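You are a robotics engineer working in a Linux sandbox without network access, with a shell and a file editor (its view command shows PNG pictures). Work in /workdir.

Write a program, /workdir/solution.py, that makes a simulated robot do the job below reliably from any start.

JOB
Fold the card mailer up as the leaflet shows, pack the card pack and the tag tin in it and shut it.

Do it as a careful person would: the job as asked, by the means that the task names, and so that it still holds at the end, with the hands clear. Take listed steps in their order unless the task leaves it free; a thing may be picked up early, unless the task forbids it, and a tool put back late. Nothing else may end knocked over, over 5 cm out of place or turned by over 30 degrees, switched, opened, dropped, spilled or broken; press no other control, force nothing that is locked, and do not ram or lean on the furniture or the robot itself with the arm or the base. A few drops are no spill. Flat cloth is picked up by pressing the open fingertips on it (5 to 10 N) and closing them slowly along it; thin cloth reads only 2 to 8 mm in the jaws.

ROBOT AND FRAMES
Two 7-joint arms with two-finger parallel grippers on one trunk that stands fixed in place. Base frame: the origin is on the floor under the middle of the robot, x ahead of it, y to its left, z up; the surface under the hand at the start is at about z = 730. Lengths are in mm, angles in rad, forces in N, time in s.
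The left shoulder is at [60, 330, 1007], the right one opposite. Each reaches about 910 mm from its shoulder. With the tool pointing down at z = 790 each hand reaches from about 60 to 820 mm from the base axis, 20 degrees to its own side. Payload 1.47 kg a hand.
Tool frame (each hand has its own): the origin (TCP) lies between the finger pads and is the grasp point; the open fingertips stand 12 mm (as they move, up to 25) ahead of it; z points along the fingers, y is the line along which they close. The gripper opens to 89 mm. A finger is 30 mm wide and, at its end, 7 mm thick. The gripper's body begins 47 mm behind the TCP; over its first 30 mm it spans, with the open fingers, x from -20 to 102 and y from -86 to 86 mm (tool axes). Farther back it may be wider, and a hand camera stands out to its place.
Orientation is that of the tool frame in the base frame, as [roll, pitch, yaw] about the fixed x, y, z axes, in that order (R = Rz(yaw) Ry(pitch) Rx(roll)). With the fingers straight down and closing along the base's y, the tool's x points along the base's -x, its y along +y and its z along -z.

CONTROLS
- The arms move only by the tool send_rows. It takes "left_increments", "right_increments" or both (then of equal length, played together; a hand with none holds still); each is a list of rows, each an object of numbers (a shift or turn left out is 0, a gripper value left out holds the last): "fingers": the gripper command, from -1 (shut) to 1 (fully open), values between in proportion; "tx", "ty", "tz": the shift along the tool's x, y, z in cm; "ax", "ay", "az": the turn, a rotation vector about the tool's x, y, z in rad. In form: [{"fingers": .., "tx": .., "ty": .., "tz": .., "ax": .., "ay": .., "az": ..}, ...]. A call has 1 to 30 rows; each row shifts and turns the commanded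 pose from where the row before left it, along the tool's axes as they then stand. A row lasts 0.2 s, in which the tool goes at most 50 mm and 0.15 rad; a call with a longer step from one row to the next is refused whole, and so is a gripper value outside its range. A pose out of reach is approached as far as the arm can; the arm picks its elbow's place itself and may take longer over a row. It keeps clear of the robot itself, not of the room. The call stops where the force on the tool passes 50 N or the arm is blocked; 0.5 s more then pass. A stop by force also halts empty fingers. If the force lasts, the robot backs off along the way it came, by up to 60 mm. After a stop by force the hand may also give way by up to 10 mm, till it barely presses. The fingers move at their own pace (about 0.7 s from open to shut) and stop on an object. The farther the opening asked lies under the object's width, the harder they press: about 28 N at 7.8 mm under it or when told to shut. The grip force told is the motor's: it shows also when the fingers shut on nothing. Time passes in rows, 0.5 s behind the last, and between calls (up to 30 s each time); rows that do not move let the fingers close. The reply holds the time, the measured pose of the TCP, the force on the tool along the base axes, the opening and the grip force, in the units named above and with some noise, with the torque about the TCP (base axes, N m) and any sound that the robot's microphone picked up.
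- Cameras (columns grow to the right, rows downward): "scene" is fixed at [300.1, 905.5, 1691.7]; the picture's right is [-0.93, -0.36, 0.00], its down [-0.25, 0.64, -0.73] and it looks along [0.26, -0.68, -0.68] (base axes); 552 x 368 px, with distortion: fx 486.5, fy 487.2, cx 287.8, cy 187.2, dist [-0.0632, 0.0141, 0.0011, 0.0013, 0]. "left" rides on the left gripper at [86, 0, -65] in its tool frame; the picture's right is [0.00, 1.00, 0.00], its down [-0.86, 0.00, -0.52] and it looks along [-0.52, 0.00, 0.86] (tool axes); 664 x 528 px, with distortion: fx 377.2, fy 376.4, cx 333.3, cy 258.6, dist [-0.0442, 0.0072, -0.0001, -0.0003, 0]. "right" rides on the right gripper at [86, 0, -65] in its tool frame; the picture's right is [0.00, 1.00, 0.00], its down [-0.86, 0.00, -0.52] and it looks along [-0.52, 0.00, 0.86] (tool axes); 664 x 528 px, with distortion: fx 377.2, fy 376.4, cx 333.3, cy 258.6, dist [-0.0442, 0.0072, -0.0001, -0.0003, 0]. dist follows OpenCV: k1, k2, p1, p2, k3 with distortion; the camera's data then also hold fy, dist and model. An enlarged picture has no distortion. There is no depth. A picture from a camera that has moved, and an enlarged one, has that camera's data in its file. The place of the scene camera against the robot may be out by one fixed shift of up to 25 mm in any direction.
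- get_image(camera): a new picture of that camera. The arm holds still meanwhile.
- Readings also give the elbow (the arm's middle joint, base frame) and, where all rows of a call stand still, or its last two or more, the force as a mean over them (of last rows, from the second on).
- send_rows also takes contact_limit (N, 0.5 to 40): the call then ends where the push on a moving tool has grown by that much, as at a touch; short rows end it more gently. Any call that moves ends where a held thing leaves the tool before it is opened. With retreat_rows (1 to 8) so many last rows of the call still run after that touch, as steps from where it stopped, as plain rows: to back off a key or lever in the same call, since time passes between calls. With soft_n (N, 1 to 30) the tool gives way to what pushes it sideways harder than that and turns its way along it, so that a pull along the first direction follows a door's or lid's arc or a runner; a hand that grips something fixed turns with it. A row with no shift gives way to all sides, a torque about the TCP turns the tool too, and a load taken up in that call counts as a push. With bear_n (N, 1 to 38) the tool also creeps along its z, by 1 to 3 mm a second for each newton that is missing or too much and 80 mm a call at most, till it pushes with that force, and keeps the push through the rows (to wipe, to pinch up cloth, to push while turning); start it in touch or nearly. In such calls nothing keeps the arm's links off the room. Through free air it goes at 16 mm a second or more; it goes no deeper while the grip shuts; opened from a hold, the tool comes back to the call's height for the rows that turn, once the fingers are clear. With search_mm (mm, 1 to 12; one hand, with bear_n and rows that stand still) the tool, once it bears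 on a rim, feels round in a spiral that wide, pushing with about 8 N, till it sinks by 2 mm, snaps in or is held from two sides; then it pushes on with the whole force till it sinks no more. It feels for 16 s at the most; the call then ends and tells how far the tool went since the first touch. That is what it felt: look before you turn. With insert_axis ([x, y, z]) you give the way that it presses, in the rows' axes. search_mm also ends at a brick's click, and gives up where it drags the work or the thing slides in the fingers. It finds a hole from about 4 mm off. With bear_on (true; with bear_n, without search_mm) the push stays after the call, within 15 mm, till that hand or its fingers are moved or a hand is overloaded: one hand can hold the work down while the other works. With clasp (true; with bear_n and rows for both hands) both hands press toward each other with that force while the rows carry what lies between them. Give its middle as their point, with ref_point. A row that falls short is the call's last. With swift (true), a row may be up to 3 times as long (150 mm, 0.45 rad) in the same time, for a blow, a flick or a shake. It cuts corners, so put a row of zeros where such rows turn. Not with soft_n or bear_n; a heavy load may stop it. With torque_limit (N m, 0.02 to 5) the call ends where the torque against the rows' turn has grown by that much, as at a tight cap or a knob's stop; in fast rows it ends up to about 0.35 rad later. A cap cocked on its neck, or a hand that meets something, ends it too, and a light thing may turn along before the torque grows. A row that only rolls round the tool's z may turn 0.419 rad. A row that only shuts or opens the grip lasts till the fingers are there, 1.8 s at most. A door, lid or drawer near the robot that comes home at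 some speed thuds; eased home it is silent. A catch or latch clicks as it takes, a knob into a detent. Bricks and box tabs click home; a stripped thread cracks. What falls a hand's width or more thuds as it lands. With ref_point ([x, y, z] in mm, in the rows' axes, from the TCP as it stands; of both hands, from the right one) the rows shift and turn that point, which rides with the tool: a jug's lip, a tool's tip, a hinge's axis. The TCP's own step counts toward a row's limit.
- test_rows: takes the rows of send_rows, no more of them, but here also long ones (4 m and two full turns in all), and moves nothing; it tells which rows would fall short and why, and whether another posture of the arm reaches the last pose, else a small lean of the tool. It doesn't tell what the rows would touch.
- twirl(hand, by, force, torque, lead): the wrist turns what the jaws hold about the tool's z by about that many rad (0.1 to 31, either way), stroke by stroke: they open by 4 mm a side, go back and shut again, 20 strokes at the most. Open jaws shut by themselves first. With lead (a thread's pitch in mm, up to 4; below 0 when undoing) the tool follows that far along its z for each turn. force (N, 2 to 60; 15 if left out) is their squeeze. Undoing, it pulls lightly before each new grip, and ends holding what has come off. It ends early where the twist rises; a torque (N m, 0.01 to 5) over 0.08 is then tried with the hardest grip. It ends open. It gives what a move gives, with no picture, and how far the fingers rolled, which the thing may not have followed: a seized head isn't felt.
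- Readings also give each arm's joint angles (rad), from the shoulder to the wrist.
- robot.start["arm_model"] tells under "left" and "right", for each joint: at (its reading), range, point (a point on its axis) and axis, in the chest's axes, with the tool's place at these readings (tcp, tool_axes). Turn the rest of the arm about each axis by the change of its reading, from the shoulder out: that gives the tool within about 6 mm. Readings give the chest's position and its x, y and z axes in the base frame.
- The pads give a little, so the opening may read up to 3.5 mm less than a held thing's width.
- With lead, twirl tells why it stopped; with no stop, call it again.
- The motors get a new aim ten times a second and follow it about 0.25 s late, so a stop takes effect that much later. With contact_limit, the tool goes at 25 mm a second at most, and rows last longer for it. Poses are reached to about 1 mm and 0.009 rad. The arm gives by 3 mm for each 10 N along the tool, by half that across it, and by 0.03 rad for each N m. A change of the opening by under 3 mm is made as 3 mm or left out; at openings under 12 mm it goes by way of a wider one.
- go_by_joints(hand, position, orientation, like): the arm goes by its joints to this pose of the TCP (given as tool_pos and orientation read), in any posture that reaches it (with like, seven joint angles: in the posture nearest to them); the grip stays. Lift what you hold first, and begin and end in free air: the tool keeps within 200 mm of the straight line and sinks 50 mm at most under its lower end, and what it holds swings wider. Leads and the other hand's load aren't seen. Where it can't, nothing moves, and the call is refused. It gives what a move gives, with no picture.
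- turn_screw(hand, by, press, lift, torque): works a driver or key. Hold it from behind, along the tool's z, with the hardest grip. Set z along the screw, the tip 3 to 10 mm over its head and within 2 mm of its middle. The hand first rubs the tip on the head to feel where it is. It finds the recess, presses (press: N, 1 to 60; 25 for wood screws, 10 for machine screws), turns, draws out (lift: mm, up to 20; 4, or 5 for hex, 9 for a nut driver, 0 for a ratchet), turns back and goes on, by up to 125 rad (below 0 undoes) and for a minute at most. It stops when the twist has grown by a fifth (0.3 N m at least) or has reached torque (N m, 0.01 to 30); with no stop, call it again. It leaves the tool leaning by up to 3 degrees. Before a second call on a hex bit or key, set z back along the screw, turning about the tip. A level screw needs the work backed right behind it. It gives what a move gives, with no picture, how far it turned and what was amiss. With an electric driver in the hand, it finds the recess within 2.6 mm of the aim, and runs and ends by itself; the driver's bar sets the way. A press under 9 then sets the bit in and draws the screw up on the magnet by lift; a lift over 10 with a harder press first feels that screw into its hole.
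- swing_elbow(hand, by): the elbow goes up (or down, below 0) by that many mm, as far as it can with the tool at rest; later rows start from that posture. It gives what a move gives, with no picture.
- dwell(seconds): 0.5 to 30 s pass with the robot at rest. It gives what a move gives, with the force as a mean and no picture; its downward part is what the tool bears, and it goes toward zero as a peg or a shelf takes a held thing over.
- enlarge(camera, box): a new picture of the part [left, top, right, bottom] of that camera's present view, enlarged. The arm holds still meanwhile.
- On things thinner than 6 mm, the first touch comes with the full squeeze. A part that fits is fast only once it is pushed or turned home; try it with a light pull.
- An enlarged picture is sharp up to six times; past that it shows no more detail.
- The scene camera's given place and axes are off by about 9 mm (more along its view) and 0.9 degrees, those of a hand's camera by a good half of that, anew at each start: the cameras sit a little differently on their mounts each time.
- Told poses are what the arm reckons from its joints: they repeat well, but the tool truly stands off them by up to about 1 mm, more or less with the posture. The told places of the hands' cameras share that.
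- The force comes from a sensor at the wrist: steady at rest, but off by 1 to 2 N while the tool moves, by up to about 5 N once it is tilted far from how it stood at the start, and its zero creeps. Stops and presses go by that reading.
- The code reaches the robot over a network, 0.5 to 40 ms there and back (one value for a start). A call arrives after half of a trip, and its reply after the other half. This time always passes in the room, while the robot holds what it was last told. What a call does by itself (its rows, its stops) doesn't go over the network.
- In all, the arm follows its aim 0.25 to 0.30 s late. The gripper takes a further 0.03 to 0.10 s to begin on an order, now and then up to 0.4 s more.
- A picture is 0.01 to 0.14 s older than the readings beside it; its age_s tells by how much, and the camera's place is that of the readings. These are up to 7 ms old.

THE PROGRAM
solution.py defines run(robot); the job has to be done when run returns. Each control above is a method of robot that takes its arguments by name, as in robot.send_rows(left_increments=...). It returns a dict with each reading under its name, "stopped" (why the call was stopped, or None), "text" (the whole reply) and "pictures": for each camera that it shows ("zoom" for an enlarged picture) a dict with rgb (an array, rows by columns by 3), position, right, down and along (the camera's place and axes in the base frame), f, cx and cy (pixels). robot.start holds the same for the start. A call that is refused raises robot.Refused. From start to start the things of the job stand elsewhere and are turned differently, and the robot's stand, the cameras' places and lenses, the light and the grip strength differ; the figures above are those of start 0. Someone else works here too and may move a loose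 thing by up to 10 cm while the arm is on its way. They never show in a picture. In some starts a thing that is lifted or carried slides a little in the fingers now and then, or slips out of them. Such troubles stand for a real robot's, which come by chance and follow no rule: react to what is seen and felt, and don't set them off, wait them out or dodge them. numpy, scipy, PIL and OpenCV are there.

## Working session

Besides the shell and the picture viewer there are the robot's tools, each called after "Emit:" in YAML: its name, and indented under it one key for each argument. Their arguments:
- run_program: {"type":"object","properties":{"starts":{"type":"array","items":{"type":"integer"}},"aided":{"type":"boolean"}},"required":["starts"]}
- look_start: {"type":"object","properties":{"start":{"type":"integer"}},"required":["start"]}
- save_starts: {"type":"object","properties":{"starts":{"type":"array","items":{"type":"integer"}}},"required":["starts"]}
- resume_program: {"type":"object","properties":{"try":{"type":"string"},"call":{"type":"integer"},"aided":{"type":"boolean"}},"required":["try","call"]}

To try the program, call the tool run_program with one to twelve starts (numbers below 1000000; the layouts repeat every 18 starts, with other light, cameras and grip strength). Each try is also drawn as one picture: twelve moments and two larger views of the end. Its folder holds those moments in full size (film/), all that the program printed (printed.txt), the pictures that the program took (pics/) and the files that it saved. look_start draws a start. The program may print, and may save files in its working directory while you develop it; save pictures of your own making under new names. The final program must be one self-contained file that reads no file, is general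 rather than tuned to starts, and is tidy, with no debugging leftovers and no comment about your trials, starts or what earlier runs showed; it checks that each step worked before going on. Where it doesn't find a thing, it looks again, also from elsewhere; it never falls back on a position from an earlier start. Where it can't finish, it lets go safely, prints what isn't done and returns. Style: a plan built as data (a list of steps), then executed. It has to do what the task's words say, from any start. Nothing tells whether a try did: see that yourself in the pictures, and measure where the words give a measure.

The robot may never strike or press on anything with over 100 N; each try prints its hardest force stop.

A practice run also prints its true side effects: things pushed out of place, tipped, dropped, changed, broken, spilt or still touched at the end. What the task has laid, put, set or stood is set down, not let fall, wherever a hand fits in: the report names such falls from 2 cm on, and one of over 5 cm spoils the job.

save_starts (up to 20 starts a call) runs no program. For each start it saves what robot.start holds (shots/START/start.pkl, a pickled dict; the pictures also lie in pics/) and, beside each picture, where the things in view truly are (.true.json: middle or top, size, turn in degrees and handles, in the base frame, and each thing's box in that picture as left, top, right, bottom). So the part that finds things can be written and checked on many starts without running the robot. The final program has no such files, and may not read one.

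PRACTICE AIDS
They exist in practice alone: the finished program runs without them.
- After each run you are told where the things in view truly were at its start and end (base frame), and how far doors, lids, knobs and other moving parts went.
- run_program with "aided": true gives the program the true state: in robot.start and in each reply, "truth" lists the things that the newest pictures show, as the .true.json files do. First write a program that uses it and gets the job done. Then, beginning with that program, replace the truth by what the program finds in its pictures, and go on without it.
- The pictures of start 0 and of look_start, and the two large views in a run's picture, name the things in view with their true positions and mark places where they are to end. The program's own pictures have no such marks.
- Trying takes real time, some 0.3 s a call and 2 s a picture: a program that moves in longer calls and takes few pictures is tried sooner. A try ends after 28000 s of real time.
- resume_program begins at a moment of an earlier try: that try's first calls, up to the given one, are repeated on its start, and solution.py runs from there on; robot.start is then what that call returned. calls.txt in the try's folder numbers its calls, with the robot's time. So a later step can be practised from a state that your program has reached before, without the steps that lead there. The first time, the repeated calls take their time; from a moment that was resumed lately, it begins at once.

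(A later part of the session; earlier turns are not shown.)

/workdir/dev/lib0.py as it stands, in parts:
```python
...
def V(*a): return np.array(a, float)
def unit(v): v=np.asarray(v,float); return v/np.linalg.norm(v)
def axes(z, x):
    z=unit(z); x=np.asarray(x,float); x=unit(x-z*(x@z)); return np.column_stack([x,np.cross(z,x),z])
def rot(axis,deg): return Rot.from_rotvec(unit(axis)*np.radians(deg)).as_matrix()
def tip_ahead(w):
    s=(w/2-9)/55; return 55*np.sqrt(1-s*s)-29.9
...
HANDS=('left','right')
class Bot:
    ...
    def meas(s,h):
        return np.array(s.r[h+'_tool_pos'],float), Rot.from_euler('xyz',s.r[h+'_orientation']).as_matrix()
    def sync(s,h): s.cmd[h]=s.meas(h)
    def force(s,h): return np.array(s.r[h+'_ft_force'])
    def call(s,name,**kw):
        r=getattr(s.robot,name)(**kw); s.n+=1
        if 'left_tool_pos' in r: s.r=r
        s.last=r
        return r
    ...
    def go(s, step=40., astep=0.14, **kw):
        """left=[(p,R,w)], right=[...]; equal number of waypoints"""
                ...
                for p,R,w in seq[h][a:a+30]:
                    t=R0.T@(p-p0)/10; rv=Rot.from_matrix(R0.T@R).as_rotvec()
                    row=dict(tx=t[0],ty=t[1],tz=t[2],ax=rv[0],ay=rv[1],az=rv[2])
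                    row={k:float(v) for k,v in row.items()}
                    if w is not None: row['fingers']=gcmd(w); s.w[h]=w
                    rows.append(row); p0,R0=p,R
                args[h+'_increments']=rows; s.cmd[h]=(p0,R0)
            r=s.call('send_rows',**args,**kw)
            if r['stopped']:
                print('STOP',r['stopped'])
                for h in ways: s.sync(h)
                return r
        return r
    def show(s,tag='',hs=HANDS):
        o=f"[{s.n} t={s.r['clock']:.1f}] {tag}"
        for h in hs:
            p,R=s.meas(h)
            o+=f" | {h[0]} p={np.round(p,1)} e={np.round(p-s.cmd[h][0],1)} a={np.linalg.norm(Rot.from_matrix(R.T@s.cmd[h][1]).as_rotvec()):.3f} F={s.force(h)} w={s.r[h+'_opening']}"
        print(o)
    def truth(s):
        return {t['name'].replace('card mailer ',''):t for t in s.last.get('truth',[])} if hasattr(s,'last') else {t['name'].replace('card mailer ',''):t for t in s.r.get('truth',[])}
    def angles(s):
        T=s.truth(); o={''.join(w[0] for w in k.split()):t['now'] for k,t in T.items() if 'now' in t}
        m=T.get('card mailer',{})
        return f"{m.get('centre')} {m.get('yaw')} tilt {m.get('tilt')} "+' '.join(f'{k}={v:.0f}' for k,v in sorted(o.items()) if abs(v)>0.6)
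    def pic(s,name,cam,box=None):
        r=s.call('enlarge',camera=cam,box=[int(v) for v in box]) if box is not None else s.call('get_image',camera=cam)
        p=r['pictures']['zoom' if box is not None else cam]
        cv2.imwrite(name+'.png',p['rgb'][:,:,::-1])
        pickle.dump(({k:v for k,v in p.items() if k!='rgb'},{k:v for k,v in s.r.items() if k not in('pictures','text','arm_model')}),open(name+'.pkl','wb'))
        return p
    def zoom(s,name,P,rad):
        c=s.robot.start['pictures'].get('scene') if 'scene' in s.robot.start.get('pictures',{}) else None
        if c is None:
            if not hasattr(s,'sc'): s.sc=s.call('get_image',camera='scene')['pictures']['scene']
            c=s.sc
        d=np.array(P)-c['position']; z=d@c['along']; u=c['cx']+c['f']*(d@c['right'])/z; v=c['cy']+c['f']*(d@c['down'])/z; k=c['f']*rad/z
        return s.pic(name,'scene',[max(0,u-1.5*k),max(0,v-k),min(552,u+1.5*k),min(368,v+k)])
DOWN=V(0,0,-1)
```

```bash
cd /workdir; head -c 5000 runs/003_start3/printed.txt; cd runs/003_start3; ls . pics | head -80; python3 -c "
import cv2,numpy as np
r=lambda n:cv2.resize(cv2.imread(n+'.png'),None,fx=1.4,fy=1.4,interpolation=cv2.INTER_CUBIC)
g=lambda im:(255*(im/255.)**0.55).astype(np.uint8)
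cv2.imwrite('/tmp/a.png',g(np.vstack([np.hstack([r('gy89'),r('gy0')]),np.hstack([r('gx89'),r('gx0')])])))
"
```

```text
clock: 1.6
left_tool_pos: [429.7, 330.5, 1050.2]
left_orientation: [-3.14, -0.002, -3.14]
left_ft_force: [0.2, 0.0, -0.2]
left_torque: [0.0, 0.03, 0.01]
left_opening: 88.8
left_gripper_force: 0.0
left_joint angles: [1.126, -0.641, -0.846, 2.143, -0.464, 1.471, -2.7]
left_elbow: [32.1, 480.0, 1263.0]
right_tool_pos: [429.4, -250.2, 1050.2]
right_orientation: [-3.142, 0.003, -3.141]
right_ft_force: [-0.1, 0.3, -0.2]
right_torque: [-0.04, -0.01, 0.0]
right_opening: 88.8
right_gripper_force: 0.0
right_joint angles: [0.194, -0.346, 0.016, 2.149, 0.005, 1.335, -2.934]
right_elbow: [11.1, -339.0, 1299.9]
left joints allow a turn about the tool's z of: [1.047, -6.283]
right joints allow a turn about the tool's z of: [6.283, -0.175]
chest position: [0.0, 0.0, 1006.9]
chest axes: [[1.0, -0.0001, 0.0], [0.0001, 1.0, 0.0], [0.0, 0.0, 1.0]]
dict_keys([])
[1 t=1.6]  | l p=[ 429.7  330.5 1050.2] e=[-0.3  0.5  0.2] a=0.003 F=[ 0.2  0.  -0.2] w=88.8 | r p=[ 429.4 -250.2 1050.2] e=[-0.6 -0.2  0.2] a=0.003 F=[-0.1  0.3 -0.2] w=88.8
[2 t=4.1]  | l p=[ 549.7   53.3 1060.2] e=[-0.3  0.3 -0.8] a=0.003 F=[ 0.3  0.1 -0.3] w=88.8 | r p=[ 429.3 -250.4 1050.3] e=[-0.7 -0.4  0.3] a=0.002 F=[ 0.   0.1 -0.1] w=88.8
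[4 t=5.9]  | l p=[519.8 183.  900.9] e=[-0.2  0.  -0.1] a=0.002 F=[-0.4 -0.2 -0.4] w=88.8 | r p=[ 429.9 -449.7 1050.4] e=[-0.1  0.3  0.4] a=0.002 F=[ 0.2 -0.1  0.1] w=88.8
[6 t=7.8]  | l p=[652.9 150.5 901.3] e=[-67.1  17.5   0.3] a=0.005 F=[ 0.1 -0.1  0.1] w=88.8 | r p=[ 429.6 -449.8 1050.7] e=[-0.4  0.2  0.7] a=0.002 F=[ 0.1 -0.1  0. ] w=88.8
[8 t=8.7]  | l p=[650.3 141.4 900.7] e=[-69.7 168.4  -0.3] a=0.004 F=[ 0.5  0.2 -0.3] w=88.8 | r p=[ 429.4 -449.8 1050.8] e=[-0.6  0.2  0.8] a=0.001 F=[ 0.  -0.1 -0.1] w=88.8
[10 t=10.9]  | l p=[449.6  92.1 899.8] e=[-70.4 169.1  -1.2] a=0.005 F=[ 0.4 -0.2 -0.1] w=88.8 | r p=[ 429.4 -449.9 1050.7] e=[-0.6  0.1  0.7] a=0.002 F=[0.2 0.1 0. ] w=88.8
[14 t=18.7] gy | l p=[ 359.8  498.3 1049.5] e=[-70.2 168.3  -0.5] a=0.006 F=[ 0.1  0.1 -0.1] w=88.8 | r p=[459.7 -97.1 931.8] e=[-0.3 -0.1  0.8] a=0.005 F=[-0.2 -0.2  0.1] w=88.8
[17 t=21.4] gy | l p=[ 359.8  498.4 1049.5] e=[-70.2 168.4  -0.5] a=0.005 F=[0.1 0.  0. ] w=88.8 | r p=[459.7 -97.1 931.3] e=[-0.3 -0.1  0.3] a=0.005 F=[-0.3  0.   0.4] w=0.0
[20 t=27.4] gx | l p=[ 359.8  498.4 1049.5] e=[-70.2 168.4  -0.5] a=0.006 F=[-0.1  0.  -0.1] w=88.8 | r p=[459.8 -97.  930.7] e=[-0.2  0.  -0.3] a=0.019 F=[-0.2 -0.2  0.5] w=88.8
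[23 t=30.2] gx | l p=[ 359.8  498.4 1049.5] e=[-70.2 168.4  -0.5] a=0.005 F=[-0.3 -0.1  0. ] w=88.8 | r p=[459.9 -97.  930.8] e=[-0.1  0.  -0.2] a=0.019 F=[-0.3 -0.2  0.5] w=0.0
[25 t=33.6] above | l p=[ 359.8  498.4 1049.5] e=[-70.2 168.4  -0.5] a=0.005 F=[-0.2  0.4  0. ] w=88.8 | r p=[ 458.9 -247.9  770.4] e=[-1.1 -0.9  0.4] a=0.018 F=[-0.1  0.1 -0.2] w=0.0
STOP stopped in row 1 (right hand): the force on the tool changed by as much as was asked; the commanded pose now lies on the row's line, as far along as the tool got
clock: 35.1
left_tool_pos: [359.8, 498.4, 1049.5]
left_orientation: [-3.138, 0.003, 3.138]
left_ft_force: [0.0, 0.2, 0.0]
left_torque: [-0.03, 0.01, 0.01]
left_opening: 88.8
left_gripper_force: 0.0
left_joint angles: [0.75, -0.866, -0.848, 2.199, -0.606, 1.593, -3.047]
left_elbow: [-60.0, 496.2, 1223.0]
right_tool_pos: [459.4, -247.9, 754.5]
right_orientation: [-3.137, 0.01, 3.128]
right_ft_force: [-0.2, -0.3, 0.6]
right_torque: [0.04, 0.01, 0.01]
right_opening: 0.0
right_gripper_force: 20.8
right_joint angles: [-1.239, 1.709, 1.595, 2.361, -1.662, 1.684, -2.014]
right_elbow: [204.1, -588.0, 967.9]
right joints allow a turn about the tool's z of: [5.061, -1.047]
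chest position: [0.0, 0.0, 1006.9]
chest axes: [[1.0, 0.0, 0.0], [0.0, 1.0, 0.0], [0.0, 0.0, 1.0]]
stopped in row 1 (right hand): the force on the tool changed by as much as was asked; the commanded pose now lies on the row's line, as far along as the tool got
[26 t=35.1] touch | l p=[ 359.8  498.4 1049.5] e=[-70.2 168.4  -0.5] a=0.006 F=[0.  0.2 0. ] w=88.8 | r p=[ 459.4 -247.9  754.5] e=[0. 0. 0.] a=0.000 F=[-0.2 -0.3  0.6] w=0.0
[27 t=35.9] 2 more | l p=[ 359.8  498.4 1049.5] e=[-70.2 168.4  -0.5] a=0.005 F=[-0.1  0.1  0. ] w=88.8 | r p=[ 459.6 -247.9  754.3] e=[0.2 0.  1.8] a=0.006 F=[-0.2 -0.6  4.1] w=0.0
[28 t=37.1] still | l p=[ 359.8  498.4 1049.5] e=[-70.2 168.4  -0.5] a=0.005 F=[-0.3  0.   0. ] w=88.8 | r p=[ 459.7 -247.9  754.3] e=[0.3 0.  1.8] a=0.006 F=[ 0.1 -0.3  3.8] w=0.0
[29 t=38.2] still | l p=[ 359.8  498.4 1049.5] e=[-70.2 168.4  -0.5] a=0.006 F=[ 0.2 -0.1  0.1] w=88.8 | r p=[ 459.7 -247.9  754.3] e=[0.3 0.  1.8] a=0.006 F=[-0.1 -0.4  3.9] w=0.0
[30 t=39.2] left moved | l p=[359.9 498.3 999. ] e=[-70.1 168.3  -1. ] a=0.005 F=[ 0.2 -0.2  0.3] w=88.8 | r p=[ 459.7 -247.8  754.3] e=[0.3 0.1 1.8] a=0.005 F=[-0.2 -0.7  3.9] w=0.0
[31 t=40.0] 2 more | l p=[359.6 498.5 999.4] e=[-70.4 168.5  -0.6] a=0.005 F=[0.2 0.1 0.1] w=88.8 | r p=[ 459.7 -247.8  754.3] e=[0.3 0.1 3.8] a=0.004 F=[-1.6 -1.7  8.5] w=0.0
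[32 t=40.7] up | l p=[359.7 .:
calls.txt
film
film.png
gx0.pkl
gx0.png
gx89.pkl
gx89.png
gy0.pkl
gy0.png
gy89.pkl
gy89.png
pics
printed.txt
solution.py
top0.pkl
top0.png
top1.pkl
top1.png
top2.pkl
top2.png
top3.pkl
top3.png
top4.pkl
top4.png

pics:
000_left.json
000_left.png
000_right.json
000_right.png
000_scene.json
000_scene.png
003_left.json
003_left.png
006_left.json
006_left.png
008_left.json
008_left.png
010_left.json
010_left.png
012_left.json
012_left.png
017_zoom.json
017_zoom.png
021_zoom.json
021_zoom.png
025_zoom.json
025_zoom.png
028_zoom.json
028_zoom.png
```

View /tmp/a.png

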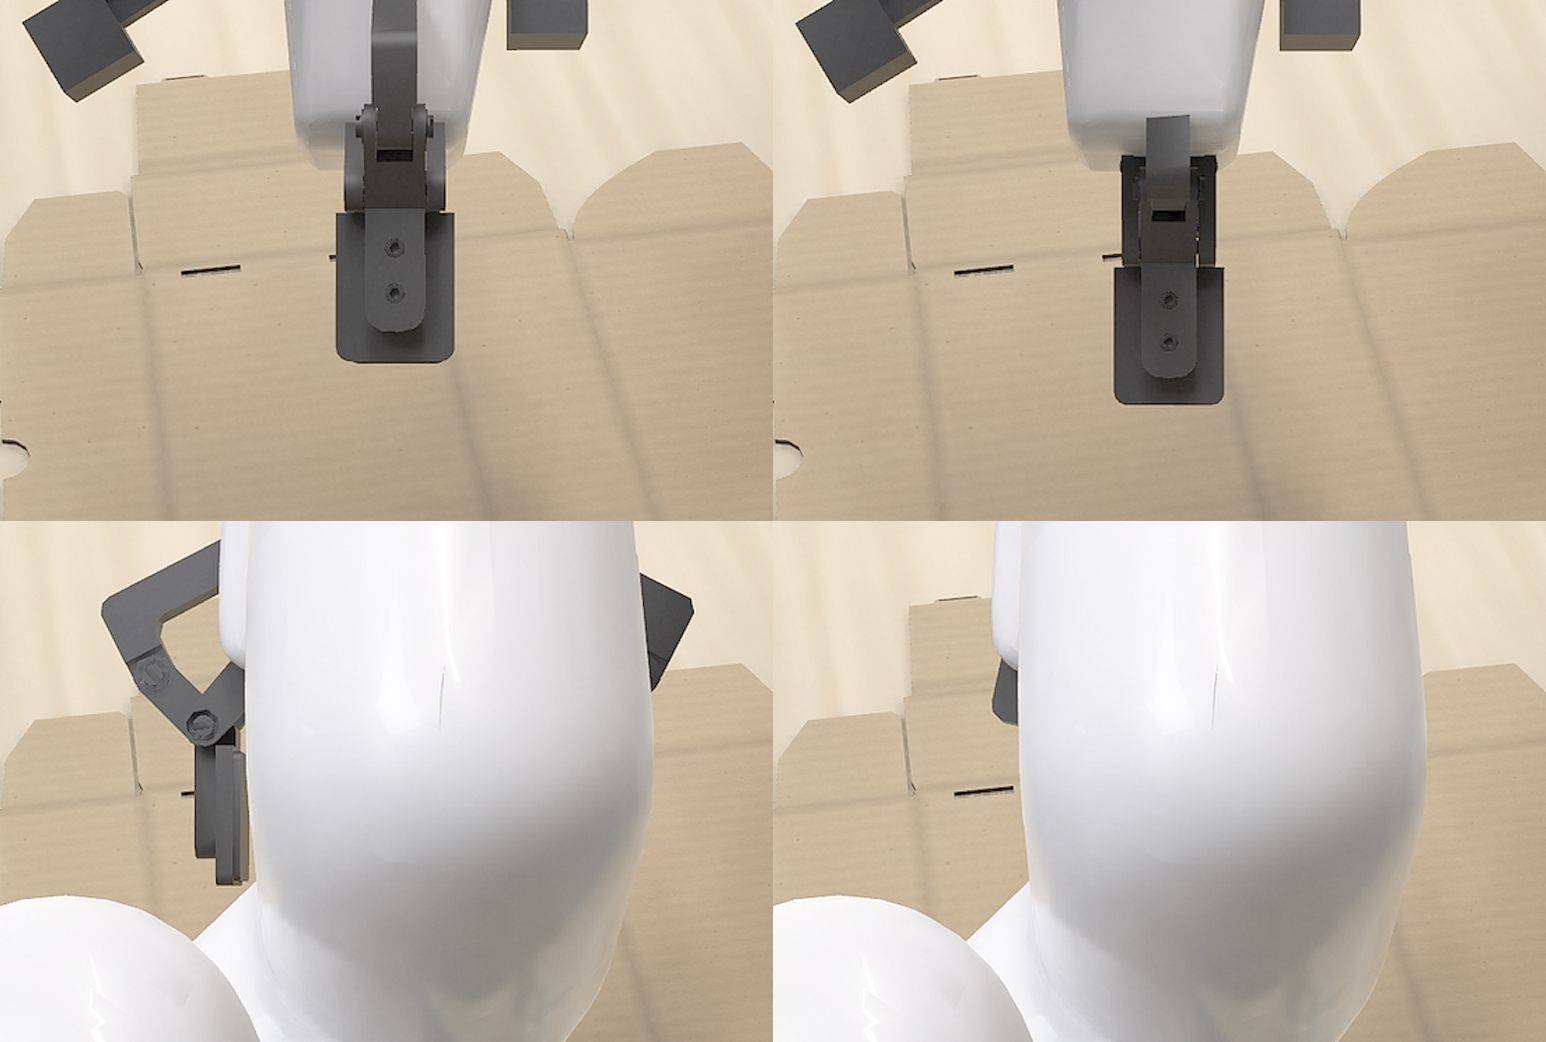

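```bash
cd /workdir && cat > dev/vis.py <<'EOF'
import numpy as np, cv2, pickle, json
def project(c,P):
    P=np.asarray(P,float); d=P-np.asarray(c['position']); z=d@np.asarray(c['along']); x=d@np.asarray(c['right'])/z; y=d@np.asarray(c['down'])/z
    if 'dist' in c:
        k1,k2,p1,p2,k3=c['dist']; r=x*x+y*y; g=1+r*(k1+r*(k2+r*k3))
        x,y=x*g+2*p1*x*y+p2*(r+2*x*x), y*g+p1*(r+2*y*y)+2*p2*x*y
    return np.stack([c['cx']+c['f']*x, c['cy']+c.get('fy',c['f'])*y],-1)
def ortho(c,im,o,yaw,xr,yr,res,z):
    xs=np.arange(xr[0],xr[1],res); ys=np.arange(yr[1],yr[0],-res); X,Y=np.meshgrid(xs,ys); a=np.radians(yaw)
    P=np.stack([o[0]+X*np.cos(a)-Y*np.sin(a),o[1]+X*np.sin(a)+Y*np.cos(a),0*X+z],-1)
    uv=project(c,P).astype(np.float32)
    return cv2.remap(im,uv[...,0],uv[...,1],cv2.INTER_CUBIC)
EOF
python3 -c "
import sys; sys.path.insert(0,'dev')
from vis import *
c,_=pickle.load(open('runs/003_start3/top0.pkl','rb')); im=cv2.imread('runs/003_start3/top0.png')
o=ortho(c,im,(460,53),-94.3,(-260,260),(-160,340),0.4,733)
for x in range(-250,260,50):
    cv2.line(o,(int((x+260)/.4),0),(int((x+260)/.4),15),(0,0,255)); cv2.putText(o,str(x),(int((x+260)/.4),28),0,.5,(0,0,255))
for y in range(-150,340,50):
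    cv2.line(o,(0,int((340-y)/.4)),(15,int((340-y)/.4)),(0,0,255)); cv2.putText(o,str(y),(18,int((340-y)/.4)),0,.5,(0,0,255))
cv2.imwrite('/tmp/a.png',o)
"
```

```text
(no output)
```

View /tmp/a.png

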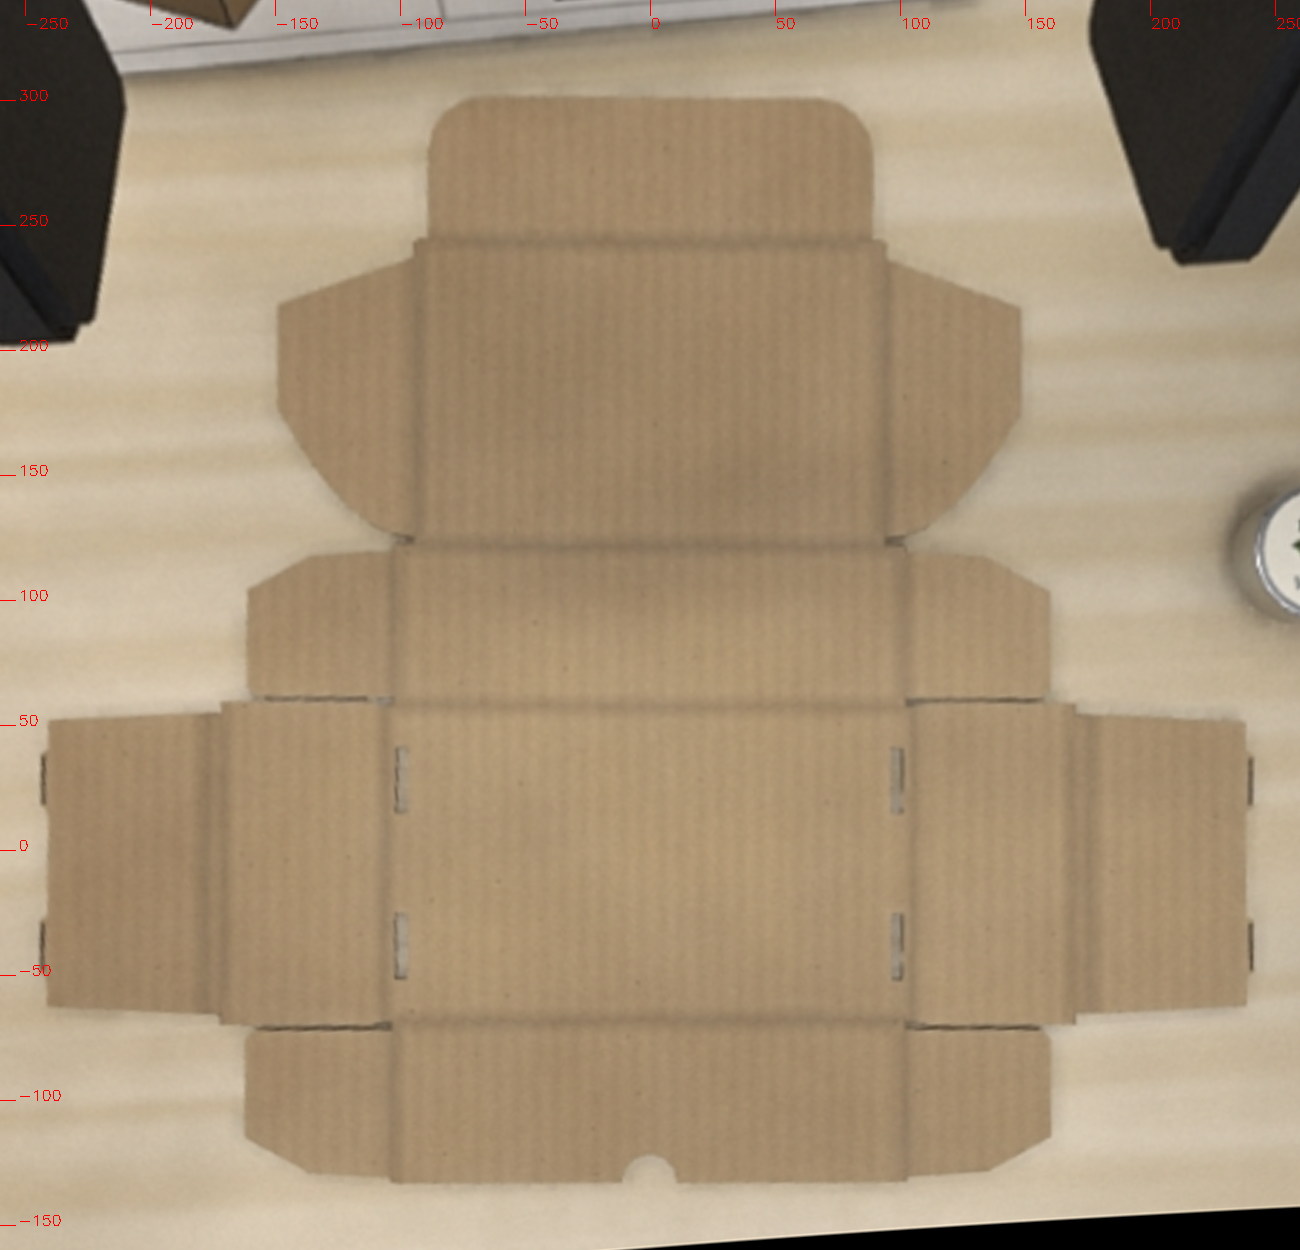

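```bash
cd /workdir && cat > dev/lib1.py <<'EOF'
class Kin:
    def __init__(s,m,chest):
        s.at=np.array(m['at']); s.rng=np.array(m['range']); s.pt=np.array(m['point'])+chest; s.ax=np.array([unit(a) for a in m['axis']])
        s.tcp=np.array(m['tcp'])+chest; s.R=Rot.from_matrix(np.array(m['tool_axes']).T).as_matrix()
    def fk(s,q):
        R=np.eye(3); t=np.zeros(3); P=[]; A=[]
        Rs=Rot.from_rotvec(s.ax*(q-s.at)[:,None]).as_matrix()
        for i in range(7):
            P.append(R@s.pt[i]+t); A.append(R@s.ax[i])
            t=t+R@(s.pt[i]-Rs[i]@s.pt[i]); R=R@Rs[i]
        return R@s.tcp+t, R@s.R, np.array(P), np.array(A)
    def ik(s,p,R,q,n=60):
        q=np.array(q,float)
        for _ in range(n):
            p0,R0,P,A=s.fk(q)
            e=np.r_[(p-p0)/300,Rot.from_matrix(R@R0.T).as_rotvec()]
            if np.linalg.norm(e)<2e-4: break
            J=np.vstack([np.cross(A,p0-P).T/300,A.T])
            d=J.T@np.linalg.solve(J@J.T+1e-3*np.eye(6),e)
            q=q+d*min(1,0.3/np.abs(d).max())
        q=(q+np.pi)%(2*np.pi)-np.pi
        return q,np.linalg.norm(e)
    def nice(s,p,R):
        best=None
        for j1 in (-0.5,0,0.5,1.0):
            for j7 in (-2,0,2):
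                q,e=s.ik(p,R,[j1,0,0,1.8,0,1.3,j7])
                if e>1e-3: continue
                m=np.minimum(q-s.rng[:,0],s.rng[:,1]-q).min()
                c=q[2]**2+0.3*q[4]**2+20*max(0,0.35-m)
                if best is None or c<best[0]: best=(c,q)
        return None if best is None else best[1]
def jump(b,h,p,R):
    if not hasattr(b,'kin'): b.kin={k:Kin(b.robot.start['arm_model'][k],V(0,0,1007)) for k in HANDS} if 'arm_model' in b.robot.start else {k:Kin(ARM[k],V(0,0,1007)) for k in HANDS}
    q=b.kin[h].nice(np.array(p,float),R)
    r=b.call('go_by_joints',hand=h,position=[float(v) for v in p],orientation=[float(v) for v in Rot.from_matrix(R).as_euler('xyz')],like=[float(v) for v in q])
    b.sync(h); print('jump',h,np.round(q,2),r[h+'_joint angles'],r['stopped'])
class Frame:
    def __init__(s,o,yaw): s.o=V(o[0],o[1],730); s.R=rot((0,0,1),yaw)
    def p(s,*a): return s.o+s.R@(V(*a) if len(a)==3 else np.array(a[0],float))
    def d(s,*a): return s.R@(V(*a) if len(a)==3 else np.array(a[0],float))
    def loc(s,p): return s.R.T@(np.array(p)-s.o)
    def tip(s,t,z,x,w=0,off=(0,0)):
        R=s.R@axes(z,x); return (s.p(t)-R@V(off[0],off[1],tip_ahead(w)),R,w)
def true_frame(b):
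    T=b.truth(); m=T['card mailer']; c=np.array(m['centre'][:2]); yaw=m['yaw']
    return Frame(c,yaw)
EOF
python3 - <<'EOF'
import pickle
s=pickle.load(open('/workdir/shots/3/start.pkl','rb'))
open('/workdir/dev/arm.py','w').write('ARM='+repr(s['arm_model'])+'\n')
import re
t=open('/workdir/dev/lib0.py').read()
t=t.replace("""            if r['stopped']:
""","""            extra=[l for l in r['text'].split('\\n') if ':' not in l[:22] and 'joints allow' not in l and l.strip()]
            if extra and not r['stopped']: print('NOTE',extra)
            if r['stopped']:
""").replace("print('STOP',r['stopped'])","print('STOP',r['stopped'][:110])")
open('/workdir/dev/lib0.py','w').write(t)
EOF
cat > dev/e2.py <<'EOF'
def run(robot):
    b=Bot(robot); F=Frame((460,53),-94.3)
    zl=(0.45,0,-1); xl=(-1,0,0)
    P=F.tip((-60,20,150),zl,(0,1,0)); jump(b,'left',P[0],P[1])
    P=F.tip((50,-140,200),DOWN,(1,0,0)); jump(b,'right',P[0],P[1])
    b.go(left=F.tip((-60,20,15),zl,(0,1,0)),right=F.tip((50,-135,8),DOWN,(1,0,0))); b.go(left=[(None,None)]*3)
    b.go(left=F.tip((-60,20,0),zl,(0,1,0)),contact_limit=3); b.show('l touch')
    b.go(left=(b.cmd['left'][0]-V(0,0,6),None)); b.show('l press')
    b.go(right=F.tip((50,-135,-3),DOWN,(1,0,0)),contact_limit=2); b.show('r touch')
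    z0=F.loc(b.meas('right')[0])[2]-tip_ahead(0); print('table',z0)
    b.go(right=F.tip((50,-135,z0+0.6),DOWN,(1,0,0))); b.show('r up')
    b.go(right=F.tip((50,-128,z0+0.6),DOWN,(1,0,0)),contact_limit=2,step=1); b.show('r edge'); print(b.angles())
    y0=F.loc(b.meas('right')[0])[1]+7; print('edge',y0)
    r=-61.5-y0-1.0
    def at(a,r): return F.tip((50,-61.5-7-r*np.cos(np.radians(a)),z0+0.6+r*np.sin(np.radians(a))),DOWN,(1,0,0))
    for a in (0,2,5,10,15,20):
        b.go(right=at(a,r),step=2); b.show(f'a{a}',['right']); print(b.angles())
    b.zoom('z1',F.p(50,-100,30),70); print(b.angles())
    # slide under
    for y,z in ((-110,12),(-100,12),(-95,14)):
        b.go(right=F.tip((50,y-7,z),DOWN,(1,0,0)),step=2); b.show(f'y{y}',['right']); print(b.angles())
    b.zoom('z2',F.p(50,-100,30),70); print(b.angles())
EOF
cat dev/lib0.py dev/arm.py dev/lib1.py dev/e2.py > solution.py
```

```text
(no output)
```

Emit:
run_program:
  starts: [3]
  aided: true

```text
start 3: the program ran to its end; ended at 30 s after 20 calls; force stops 0; side effects: mailer is still touched; picture: runs/004_start3/film.png
truly, at the start (base frame, mm): card mailer middle [460.0, 53.0, 731.0], turned -94.0 degrees; card pack middle [536.0, 424.0, 739.0], turned -73.0 degrees; card mailer inside top [464.0, 53.0, 733.0], turned -94.0 degrees; tag tin middle [560.0, -211.0, 739.0], turned -87.0 degrees; card mailer left front ear middle [378.0, 187.0, 731.0], turned to -0.0 degrees (shut 90.0, open 0.0); card mailer left wall top middle [473.0, 222.0, 731.0], turned to 0.0 degrees (shut 90.0, open 0.0); card mailer left outer wall middle [470.0, 187.0, 731.0], turned to 0.0 degrees (shut 90.0, open 0.0); card mailer left inner wall middle [475.0, 256.0, 731.0], turned to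 0.0 degrees (shut 90.0, open 0.0); card mailer right wall top middle [447.0, -117.0, 731.0], turned to 0.0 degrees (shut 90.0, open 0.0); card mailer right outer wall middle [449.0, -82.0, 731.0], turned to 0.0 degrees (shut 90.0, open 0.0); card mailer right back ear middle [541.0, -81.0, 731.0], turned to 0.0 degrees (shut 90.0, open 0.0); card mailer right inner wall middle [444.0, -151.0, 731.0], turned to 0.0 degrees (shut 90.0, open 0.0); card mailer right front ear middle [359.0, -67.0, 731.0], turned to -0.0 degrees (shut 90.0, open 0.0); card mailer left back ear middle [561.0, 173.0, 731.0], turned to 0.0 degrees (shut 90.0, open 0.0); card mailer front wall middle [367.0, 60.0, 731.0], turned to 0.0 degrees (shut 90.0, open 0.0); card mailer right lid wing middle [636.0, -76.0, 731.0], turned to 0.0 degrees (shut 90.0, open 0.0)
truly, at the end (base frame, mm): card mailer middle [462.0, 53.0, 731.0], turned -94.0 degrees; card pack middle [536.0, 424.0, 739.0], turned -73.0 degrees; card mailer inside top [466.0, 52.0, 733.0], turned -94.0 degrees; tag tin middle [560.0, -211.0, 739.0], turned -87.0 degrees; card mailer front wall middle [370.0, 59.0, 731.0], turned to 0.0 degrees (shut 90.0, open 0.0); card mailer left outer wall middle [471.0, 187.0, 732.0], turned to 0.0 degrees (shut 90.0, open 0.0); card mailer right front ear middle [363.0, -69.0, 732.0], turned to 0.0 degrees (shut 90.0, open 0.0); card mailer left back ear middle [562.0, 174.0, 732.0], turned to 0.0 degrees (shut 90.0, open 0.0); card mailer left wall top middle [473.0, 222.0, 732.0], turned to -0.0 degrees (shut 90.0, open 0.0); card mailer back wall middle [555.0, 47.0, 731.0], turned to -0.0 degrees (shut 90.0, open 0.0); card mailer left front ear middle [379.0, 186.0, 732.0],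 turned to 0.0 degrees (shut 90.0, open 0.0); card mailer left inner wall middle [475.0, 256.0, 732.0], turned to -0.0 degrees (shut 90.0, open 0.0); card mailer right outer wall middle [454.0, -82.0, 731.0], turned to 0.0 degrees (shut 90.0, open 0.0); card mailer right wall top middle [452.0, -117.0, 731.0], turned to -0.0 degrees (shut 90.0, open 0.0); card mailer left lid wing middle [655.0, 156.0, 732.0], turned to 0.0 degrees (shut 90.0, open 0.0); card mailer lid middle [647.0, 41.0, 731.0], turned to 0.0 degrees (shut 90.0, open 0.0)
truly, parts that move: card mailer left front ear turns from 90 (shut) to 0 (open) degrees: -0 at the start, -0 to -0 on the way, 0 at the end; card mailer left wall top turns from 90 (shut) to 0 (open) degrees: 0 at the start, 0 to 0 on the way, -0 at the end; card mailer left outer wall turns from 90 (shut) to 0 (open) degrees: 0 at the start, 0 to 0 on the way, 0 at the end; card mailer left inner wall turns from 90 (shut) to 0 (open) degrees: 0 at the start, 0 to 0 on the way, -0 at the end; card mailer right wall top turns from 90 (shut) to 0 (open) degrees: 0 at the start, 0 to 0 on the way, -0 at the end; card mailer right outer wall turns from 90 (shut) to 0 (open) degrees: 0 at the start, 0 to 0 on the way, 0 at the end; card mailer right back ear turns from 90 (shut) to 0 (open) degrees: 0 at the start, 0 to 0 on the way, 0 at the end; card mailer right inner wall turns from 90 (shut) to 0 (open) degrees: 0 at the start, 0 to 0 on the way, 0 at the end

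STOP stopped in row 1 (left hand): the force on the tool changed by as much as was asked; the commanded pose now li
[5 t=14.1] l touch | l p=[485.  121.5 756.6] e=[0. 0. 0.] a=0.000 F=[0.  0.1 2.1] w=0.0 | r p=[321.7  14.1 761.7] e=[ 0.1  0.8 -0.7] a=0.009 F=[0.  0.  0.1] w=0.0
[6 t=14.9] l press | l p=[485.  121.4 755.4] e=[ 0.  -0.1  4.8] a=0.003 F=[-3.9  1.7 12.1] w=0.0 | r p=[321.5  14.1 761.8] e=[-0.1  0.8 -0.6] a=0.009 F=[ 0.2  0.1 -0.1] w=0.0
STOP stopped in row 1 (right hand): the force on the tool changed by as much as was asked; the commanded pose now l
[7 t=16.1] r touch | l p=[485.3 121.3 756.4] e=[ 0.3 -0.2  5.8] a=0.002 F=[-0.4  0.2  3.3] w=0.0 | r p=[321.3  14.3 754.8] e=[0. 0. 0.] a=0.000 F=[0.2 0.3 0.5] w=0.0
table 0.441360134997808
[8 t=16.9] r up | l p=[485.3 121.3 756.4] e=[ 0.3 -0.2  5.8] a=0.002 F=[-0.3  0.   3.2] w=0.0 | r p=[321.6  13.1 754.4] e=[-0.  -0.2 -1. ] a=0.007 F=[-0.1  0.2  0.2] w=0.0
STOP stopped in row 7 (right hand): the force on the tool changed by as much as was asked; the commanded pose now l
[9 t=19.3] r edge | l p=[485.6 121.6 756.6] e=[0.6 0.1 6. ] a=0.001 F=[0.6 0.  1.7] w=0.0 | r p=[328.3  12.6 754.8] e=[0. 0. 0.] a=0.000 F=[-0.5  0.1 -0.2] w=0.0
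[462.0, 53.0, 731.0] -94.0 tilt 0 
edge -121.3001415214741
[10 t=20.1] a0 | r p=[328.8  12.6 755.8] e=[-0.5 -0.1  0.4] a=0.006 F=[-0.3  0.   0.6] w=0.0
[462.0, 53.0, 731.0] -94.0 tilt 0 
[11 t=21.1] a2 | r p=[329.3  12.6 757.1] e=[-0.  -0.1 -0.4] a=0.007 F=[-0.1  0.   0.2] w=0.0
[462.0, 53.0, 731.0] -94.0 tilt 0 
[12 t=22.0] a5 | r p=[329.6  12.5 760.6] e=[ 0.1 -0.2  0.1] a=0.005 F=[-0.1 -0.1  0. ] w=0.0
[462.0, 53.0, 731.0] -94.0 tilt 0 
[13 t=23.2] a10 | r p=[329.4  12.6 766.3] e=[-0.8 -0.   0.7] a=0.005 F=[-0.1  0.   0. ] w=0.0
[462.0, 53.0, 731.0] -94.0 tilt 0 
[14 t=24.4] a15 | r p=[330.5  12.6 770.5] e=[-0.8  0.1 -0.1] a=0.007 F=[ 0.   0.  -0.2] w=0.0
[462.0, 53.0, 731.0] -94.0 tilt 0 
[15 t=25.5] a20 | r p=[332.5  12.4 775.4] e=[-0.3 -0.  -0.1] a=0.007 F=[ 0.1  0.  -0.1] w=0.0
[462.0, 53.0, 731.0] -94.0 tilt 0 
[462.0, 53.0, 731.0] -94.0 tilt 0 
[17 t=27.3] y-110 | r p=[339.4  11.8 766.9] e=[-0.2 -0.1  0.5] a=0.007 F=[0.  0.2 0.3] w=0.0
[462.0, 53.0, 731.0] -94.0 tilt 0 
[18 t=28.9] y-100 | r p=[349.6  11.1 767. ] e=[ 0.  -0.1  0.6] a=0.007 F=[ 0.1 -0.1  0.1] w=0.0
[462.0, 53.0, 731.0] -94.0 tilt 0 
[19 t=30.0] y-95 | r p=[353.8  11.1 768.4] e=[-0.7  0.3  0. ] a=0.007 F=[ 0.2 -0.2  0.4] w=0.0
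[462.0, 53.0, 731.0] -94.0 tilt 0 
[462.0, 53.0, 731.0] -94.0 tilt 0
```

```bash
cd /workdir; cat $(ls -d runs/* | tail -1)/printed.txt
```

```text
jump left [ 0.29  0.04  0.02  2.24  0.57  0.84 -0.15] [0.412, 0.044, -0.108, 2.241, 0.572, 0.84, -0.155] None
jump right [ 0.96 -0.12 -0.03  2.21 -0.    1.05  2.58] [0.932, -0.12, 0.0, 2.21, -0.005, 1.052, 2.578] None
STOP stopped in row 1 (left hand): the force on the tool changed by as much as was asked; the commanded pose now li
[5 t=14.1] l touch | l p=[485.  121.5 756.6] e=[0. 0. 0.] a=0.000 F=[0.  0.1 2.1] w=0.0 | r p=[321.7  14.1 761.7] e=[ 0.1  0.8 -0.7] a=0.009 F=[0.  0.  0.1] w=0.0
[6 t=14.9] l press | l p=[485.  121.4 755.4] e=[ 0.  -0.1  4.8] a=0.003 F=[-3.9  1.7 12.1] w=0.0 | r p=[321.5  14.1 761.8] e=[-0.1  0.8 -0.6] a=0.009 F=[ 0.2  0.1 -0.1] w=0.0
STOP stopped in row 1 (right hand): the force on the tool changed by as much as was asked; the commanded pose now l
[7 t=16.1] r touch | l p=[485.3 121.3 756.4] e=[ 0.3 -0.2  5.8] a=0.002 F=[-0.4  0.2  3.3] w=0.0 | r p=[321.3  14.3 754.8] e=[0. 0. 0.] a=0.000 F=[0.2 0.3 0.5] w=0.0
table 0.441360134997808
[8 t=16.9] r up | l p=[485.3 121.3 756.4] e=[ 0.3 -0.2  5.8] a=0.002 F=[-0.3  0.   3.2] w=0.0 | r p=[321.6  13.1 754.4] e=[-0.  -0.2 -1. ] a=0.007 F=[-0.1  0.2  0.2] w=0.0
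STOP stopped in row 7 (right hand): the force on the tool changed by as much as was asked; the commanded pose now l
[9 t=19.3] r edge | l p=[485.6 121.6 756.6] e=[0.6 0.1 6. ] a=0.001 F=[0.6 0.  1.7] w=0.0 | r p=[328.3  12.6 754.8] e=[0. 0. 0.] a=0.000 F=[-0.5  0.1 -0.2] w=0.0
[462.0, 53.0, 731.0] -94.0 tilt 0 
edge -121.3001415214741
[10 t=20.1] a0 | r p=[328.8  12.6 755.8] e=[-0.5 -0.1  0.4] a=0.006 F=[-0.3  0.   0.6] w=0.0
[462.0, 53.0, 731.0] -94.0 tilt 0 
[11 t=21.1] a2 | r p=[329.3  12.6 757.1] e=[-0.  -0.1 -0.4] a=0.007 F=[-0.1  0.   0.2] w=0.0
[462.0, 53.0, 731.0] -94.0 tilt 0 
[12 t=22.0] a5 | r p=[329.6  12.5 760.6] e=[ 0.1 -0.2  0.1] a=0.005 F=[-0.1 -0.1  0. ] w=0.0
[462.0, 53.0, 731.0] -94.0 tilt 0 
[13 t=23.2] a10 | r p=[329.4  12.6 766.3] e=[-0.8 -0.   0.7] a=0.005 F=[-0.1  0.   0. ] w=0.0
[462.0, 53.0, 731.0] -94.0 tilt 0 
[14 t=24.4] a15 | r p=[330.5  12.6 770.5] e=[-0.8  0.1 -0.1] a=0.007 F=[ 0.   0.  -0.2] w=0.0
[462.0, 53.0, 731.0] -94.0 tilt 0 
[15 t=25.5] a20 | r p=[332.5  12.4 775.4] e=[-0.3 -0.  -0.1] a=0.007 F=[ 0.1  0.  -0.1] w=0.0
[462.0, 53.0, 731.0] -94.0 tilt 0 
[462.0, 53.0, 731.0] -94.0 tilt 0 
[17 t=27.3] y-110 | r p=[339.4  11.8 766.9] e=[-0.2 -0.1  0.5] a=0.007 F=[0.  0.2 0.3] w=0.0
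[462.0, 53.0, 731.0] -94.0 tilt 0 
[18 t=28.9] y-100 | r p=[349.6  11.1 767. ] e=[ 0.  -0.1  0.6] a=0.007 F=[ 0.1 -0.1  0.1] w=0.0
[462.0, 53.0, 731.0] -94.0 tilt 0 
[19 t=30.0] y-95 | r p=[353.8  11.1 768.4] e=[-0.7  0.3  0. ] a=0.007 F=[ 0.2 -0.2  0.4] w=0.0
[462.0, 53.0, 731.0] -94.0 tilt 0 
[462.0, 53.0, 731.0] -94.0 tilt 0 
```

```bash
cd /workdir && cat > dev/e2.py <<'EOF'
def run(robot):
    b=Bot(robot); F=Frame((460,53),-94.3)
    zl=(0.35,-0.1,-1)
    P=F.tip((-20,20,150),zl,(-1,0,0)); jump(b,'left',P[0],P[1])
    P=F.tip((50,-140,200),(-.2,0,-1),(1,0,0)); jump(b,'right',P[0],P[1])
    zr=DOWN
    b.go(left=F.tip((-20,20,8),zl,(-1,0,0)),right=F.tip((50,-135,8),DOWN,(1,0,0))); b.go(left=[(None,None)]*3)
    b.go(right=F.tip((50,-135,-3),DOWN,(1,0,0)),contact_limit=2); b.show('r touch',['right'])
    z0=F.loc(b.meas('right')[0])[2]-tip_ahead(0); print('table',z0)
    r=b.go(left=[(None,None)]*4,bear_n=20,bear_on=True); b.show('l press',['left']); print(r['text'].split('\n')[-1])
    b.go(right=F.tip((50,-135,z0+0.6),DOWN,(1,0,0))); b.show('r up')
    for y in np.arange(-133,-125,0.7):
        b.go(right=[F.tip((50,y,z0+0.6),DOWN,(1,0,0))]*3); f=F.R.T@b.force('right'); print(round(y,1),np.round(f,1),np.round(F.loc(b.meas('right')[0]),1))
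        if f[1]<-4: break
    r=-61.5-(y+7); print(b.angles())
    def at(a,r): return F.tip((50,-61.5-7-r*np.cos(np.radians(a)),z0+0.6+r*np.sin(np.radians(a))),DOWN,(1,0,0))
    for a in (2,5,10,15,20):
        b.go(right=at(a,r),step=2); b.show(f'a{a}',['right']); print(b.angles())
    b.zoom('z1',F.p(50,-100,30),70); print(b.angles())
    # slide under
    for y,z in ((-110,12),(-100,12),(-95,14)):
        b.go(right=F.tip((50,y-7,z),DOWN,(1,0,0)),step=2); b.show(f'y{y}'); print(b.angles())
    b.zoom('z2',F.p(50,-100,30),70); print(b.angles())
EOF
cat dev/lib0.py dev/arm.py dev/lib1.py dev/e2.py > solution.py
```

```text
(no output)
```

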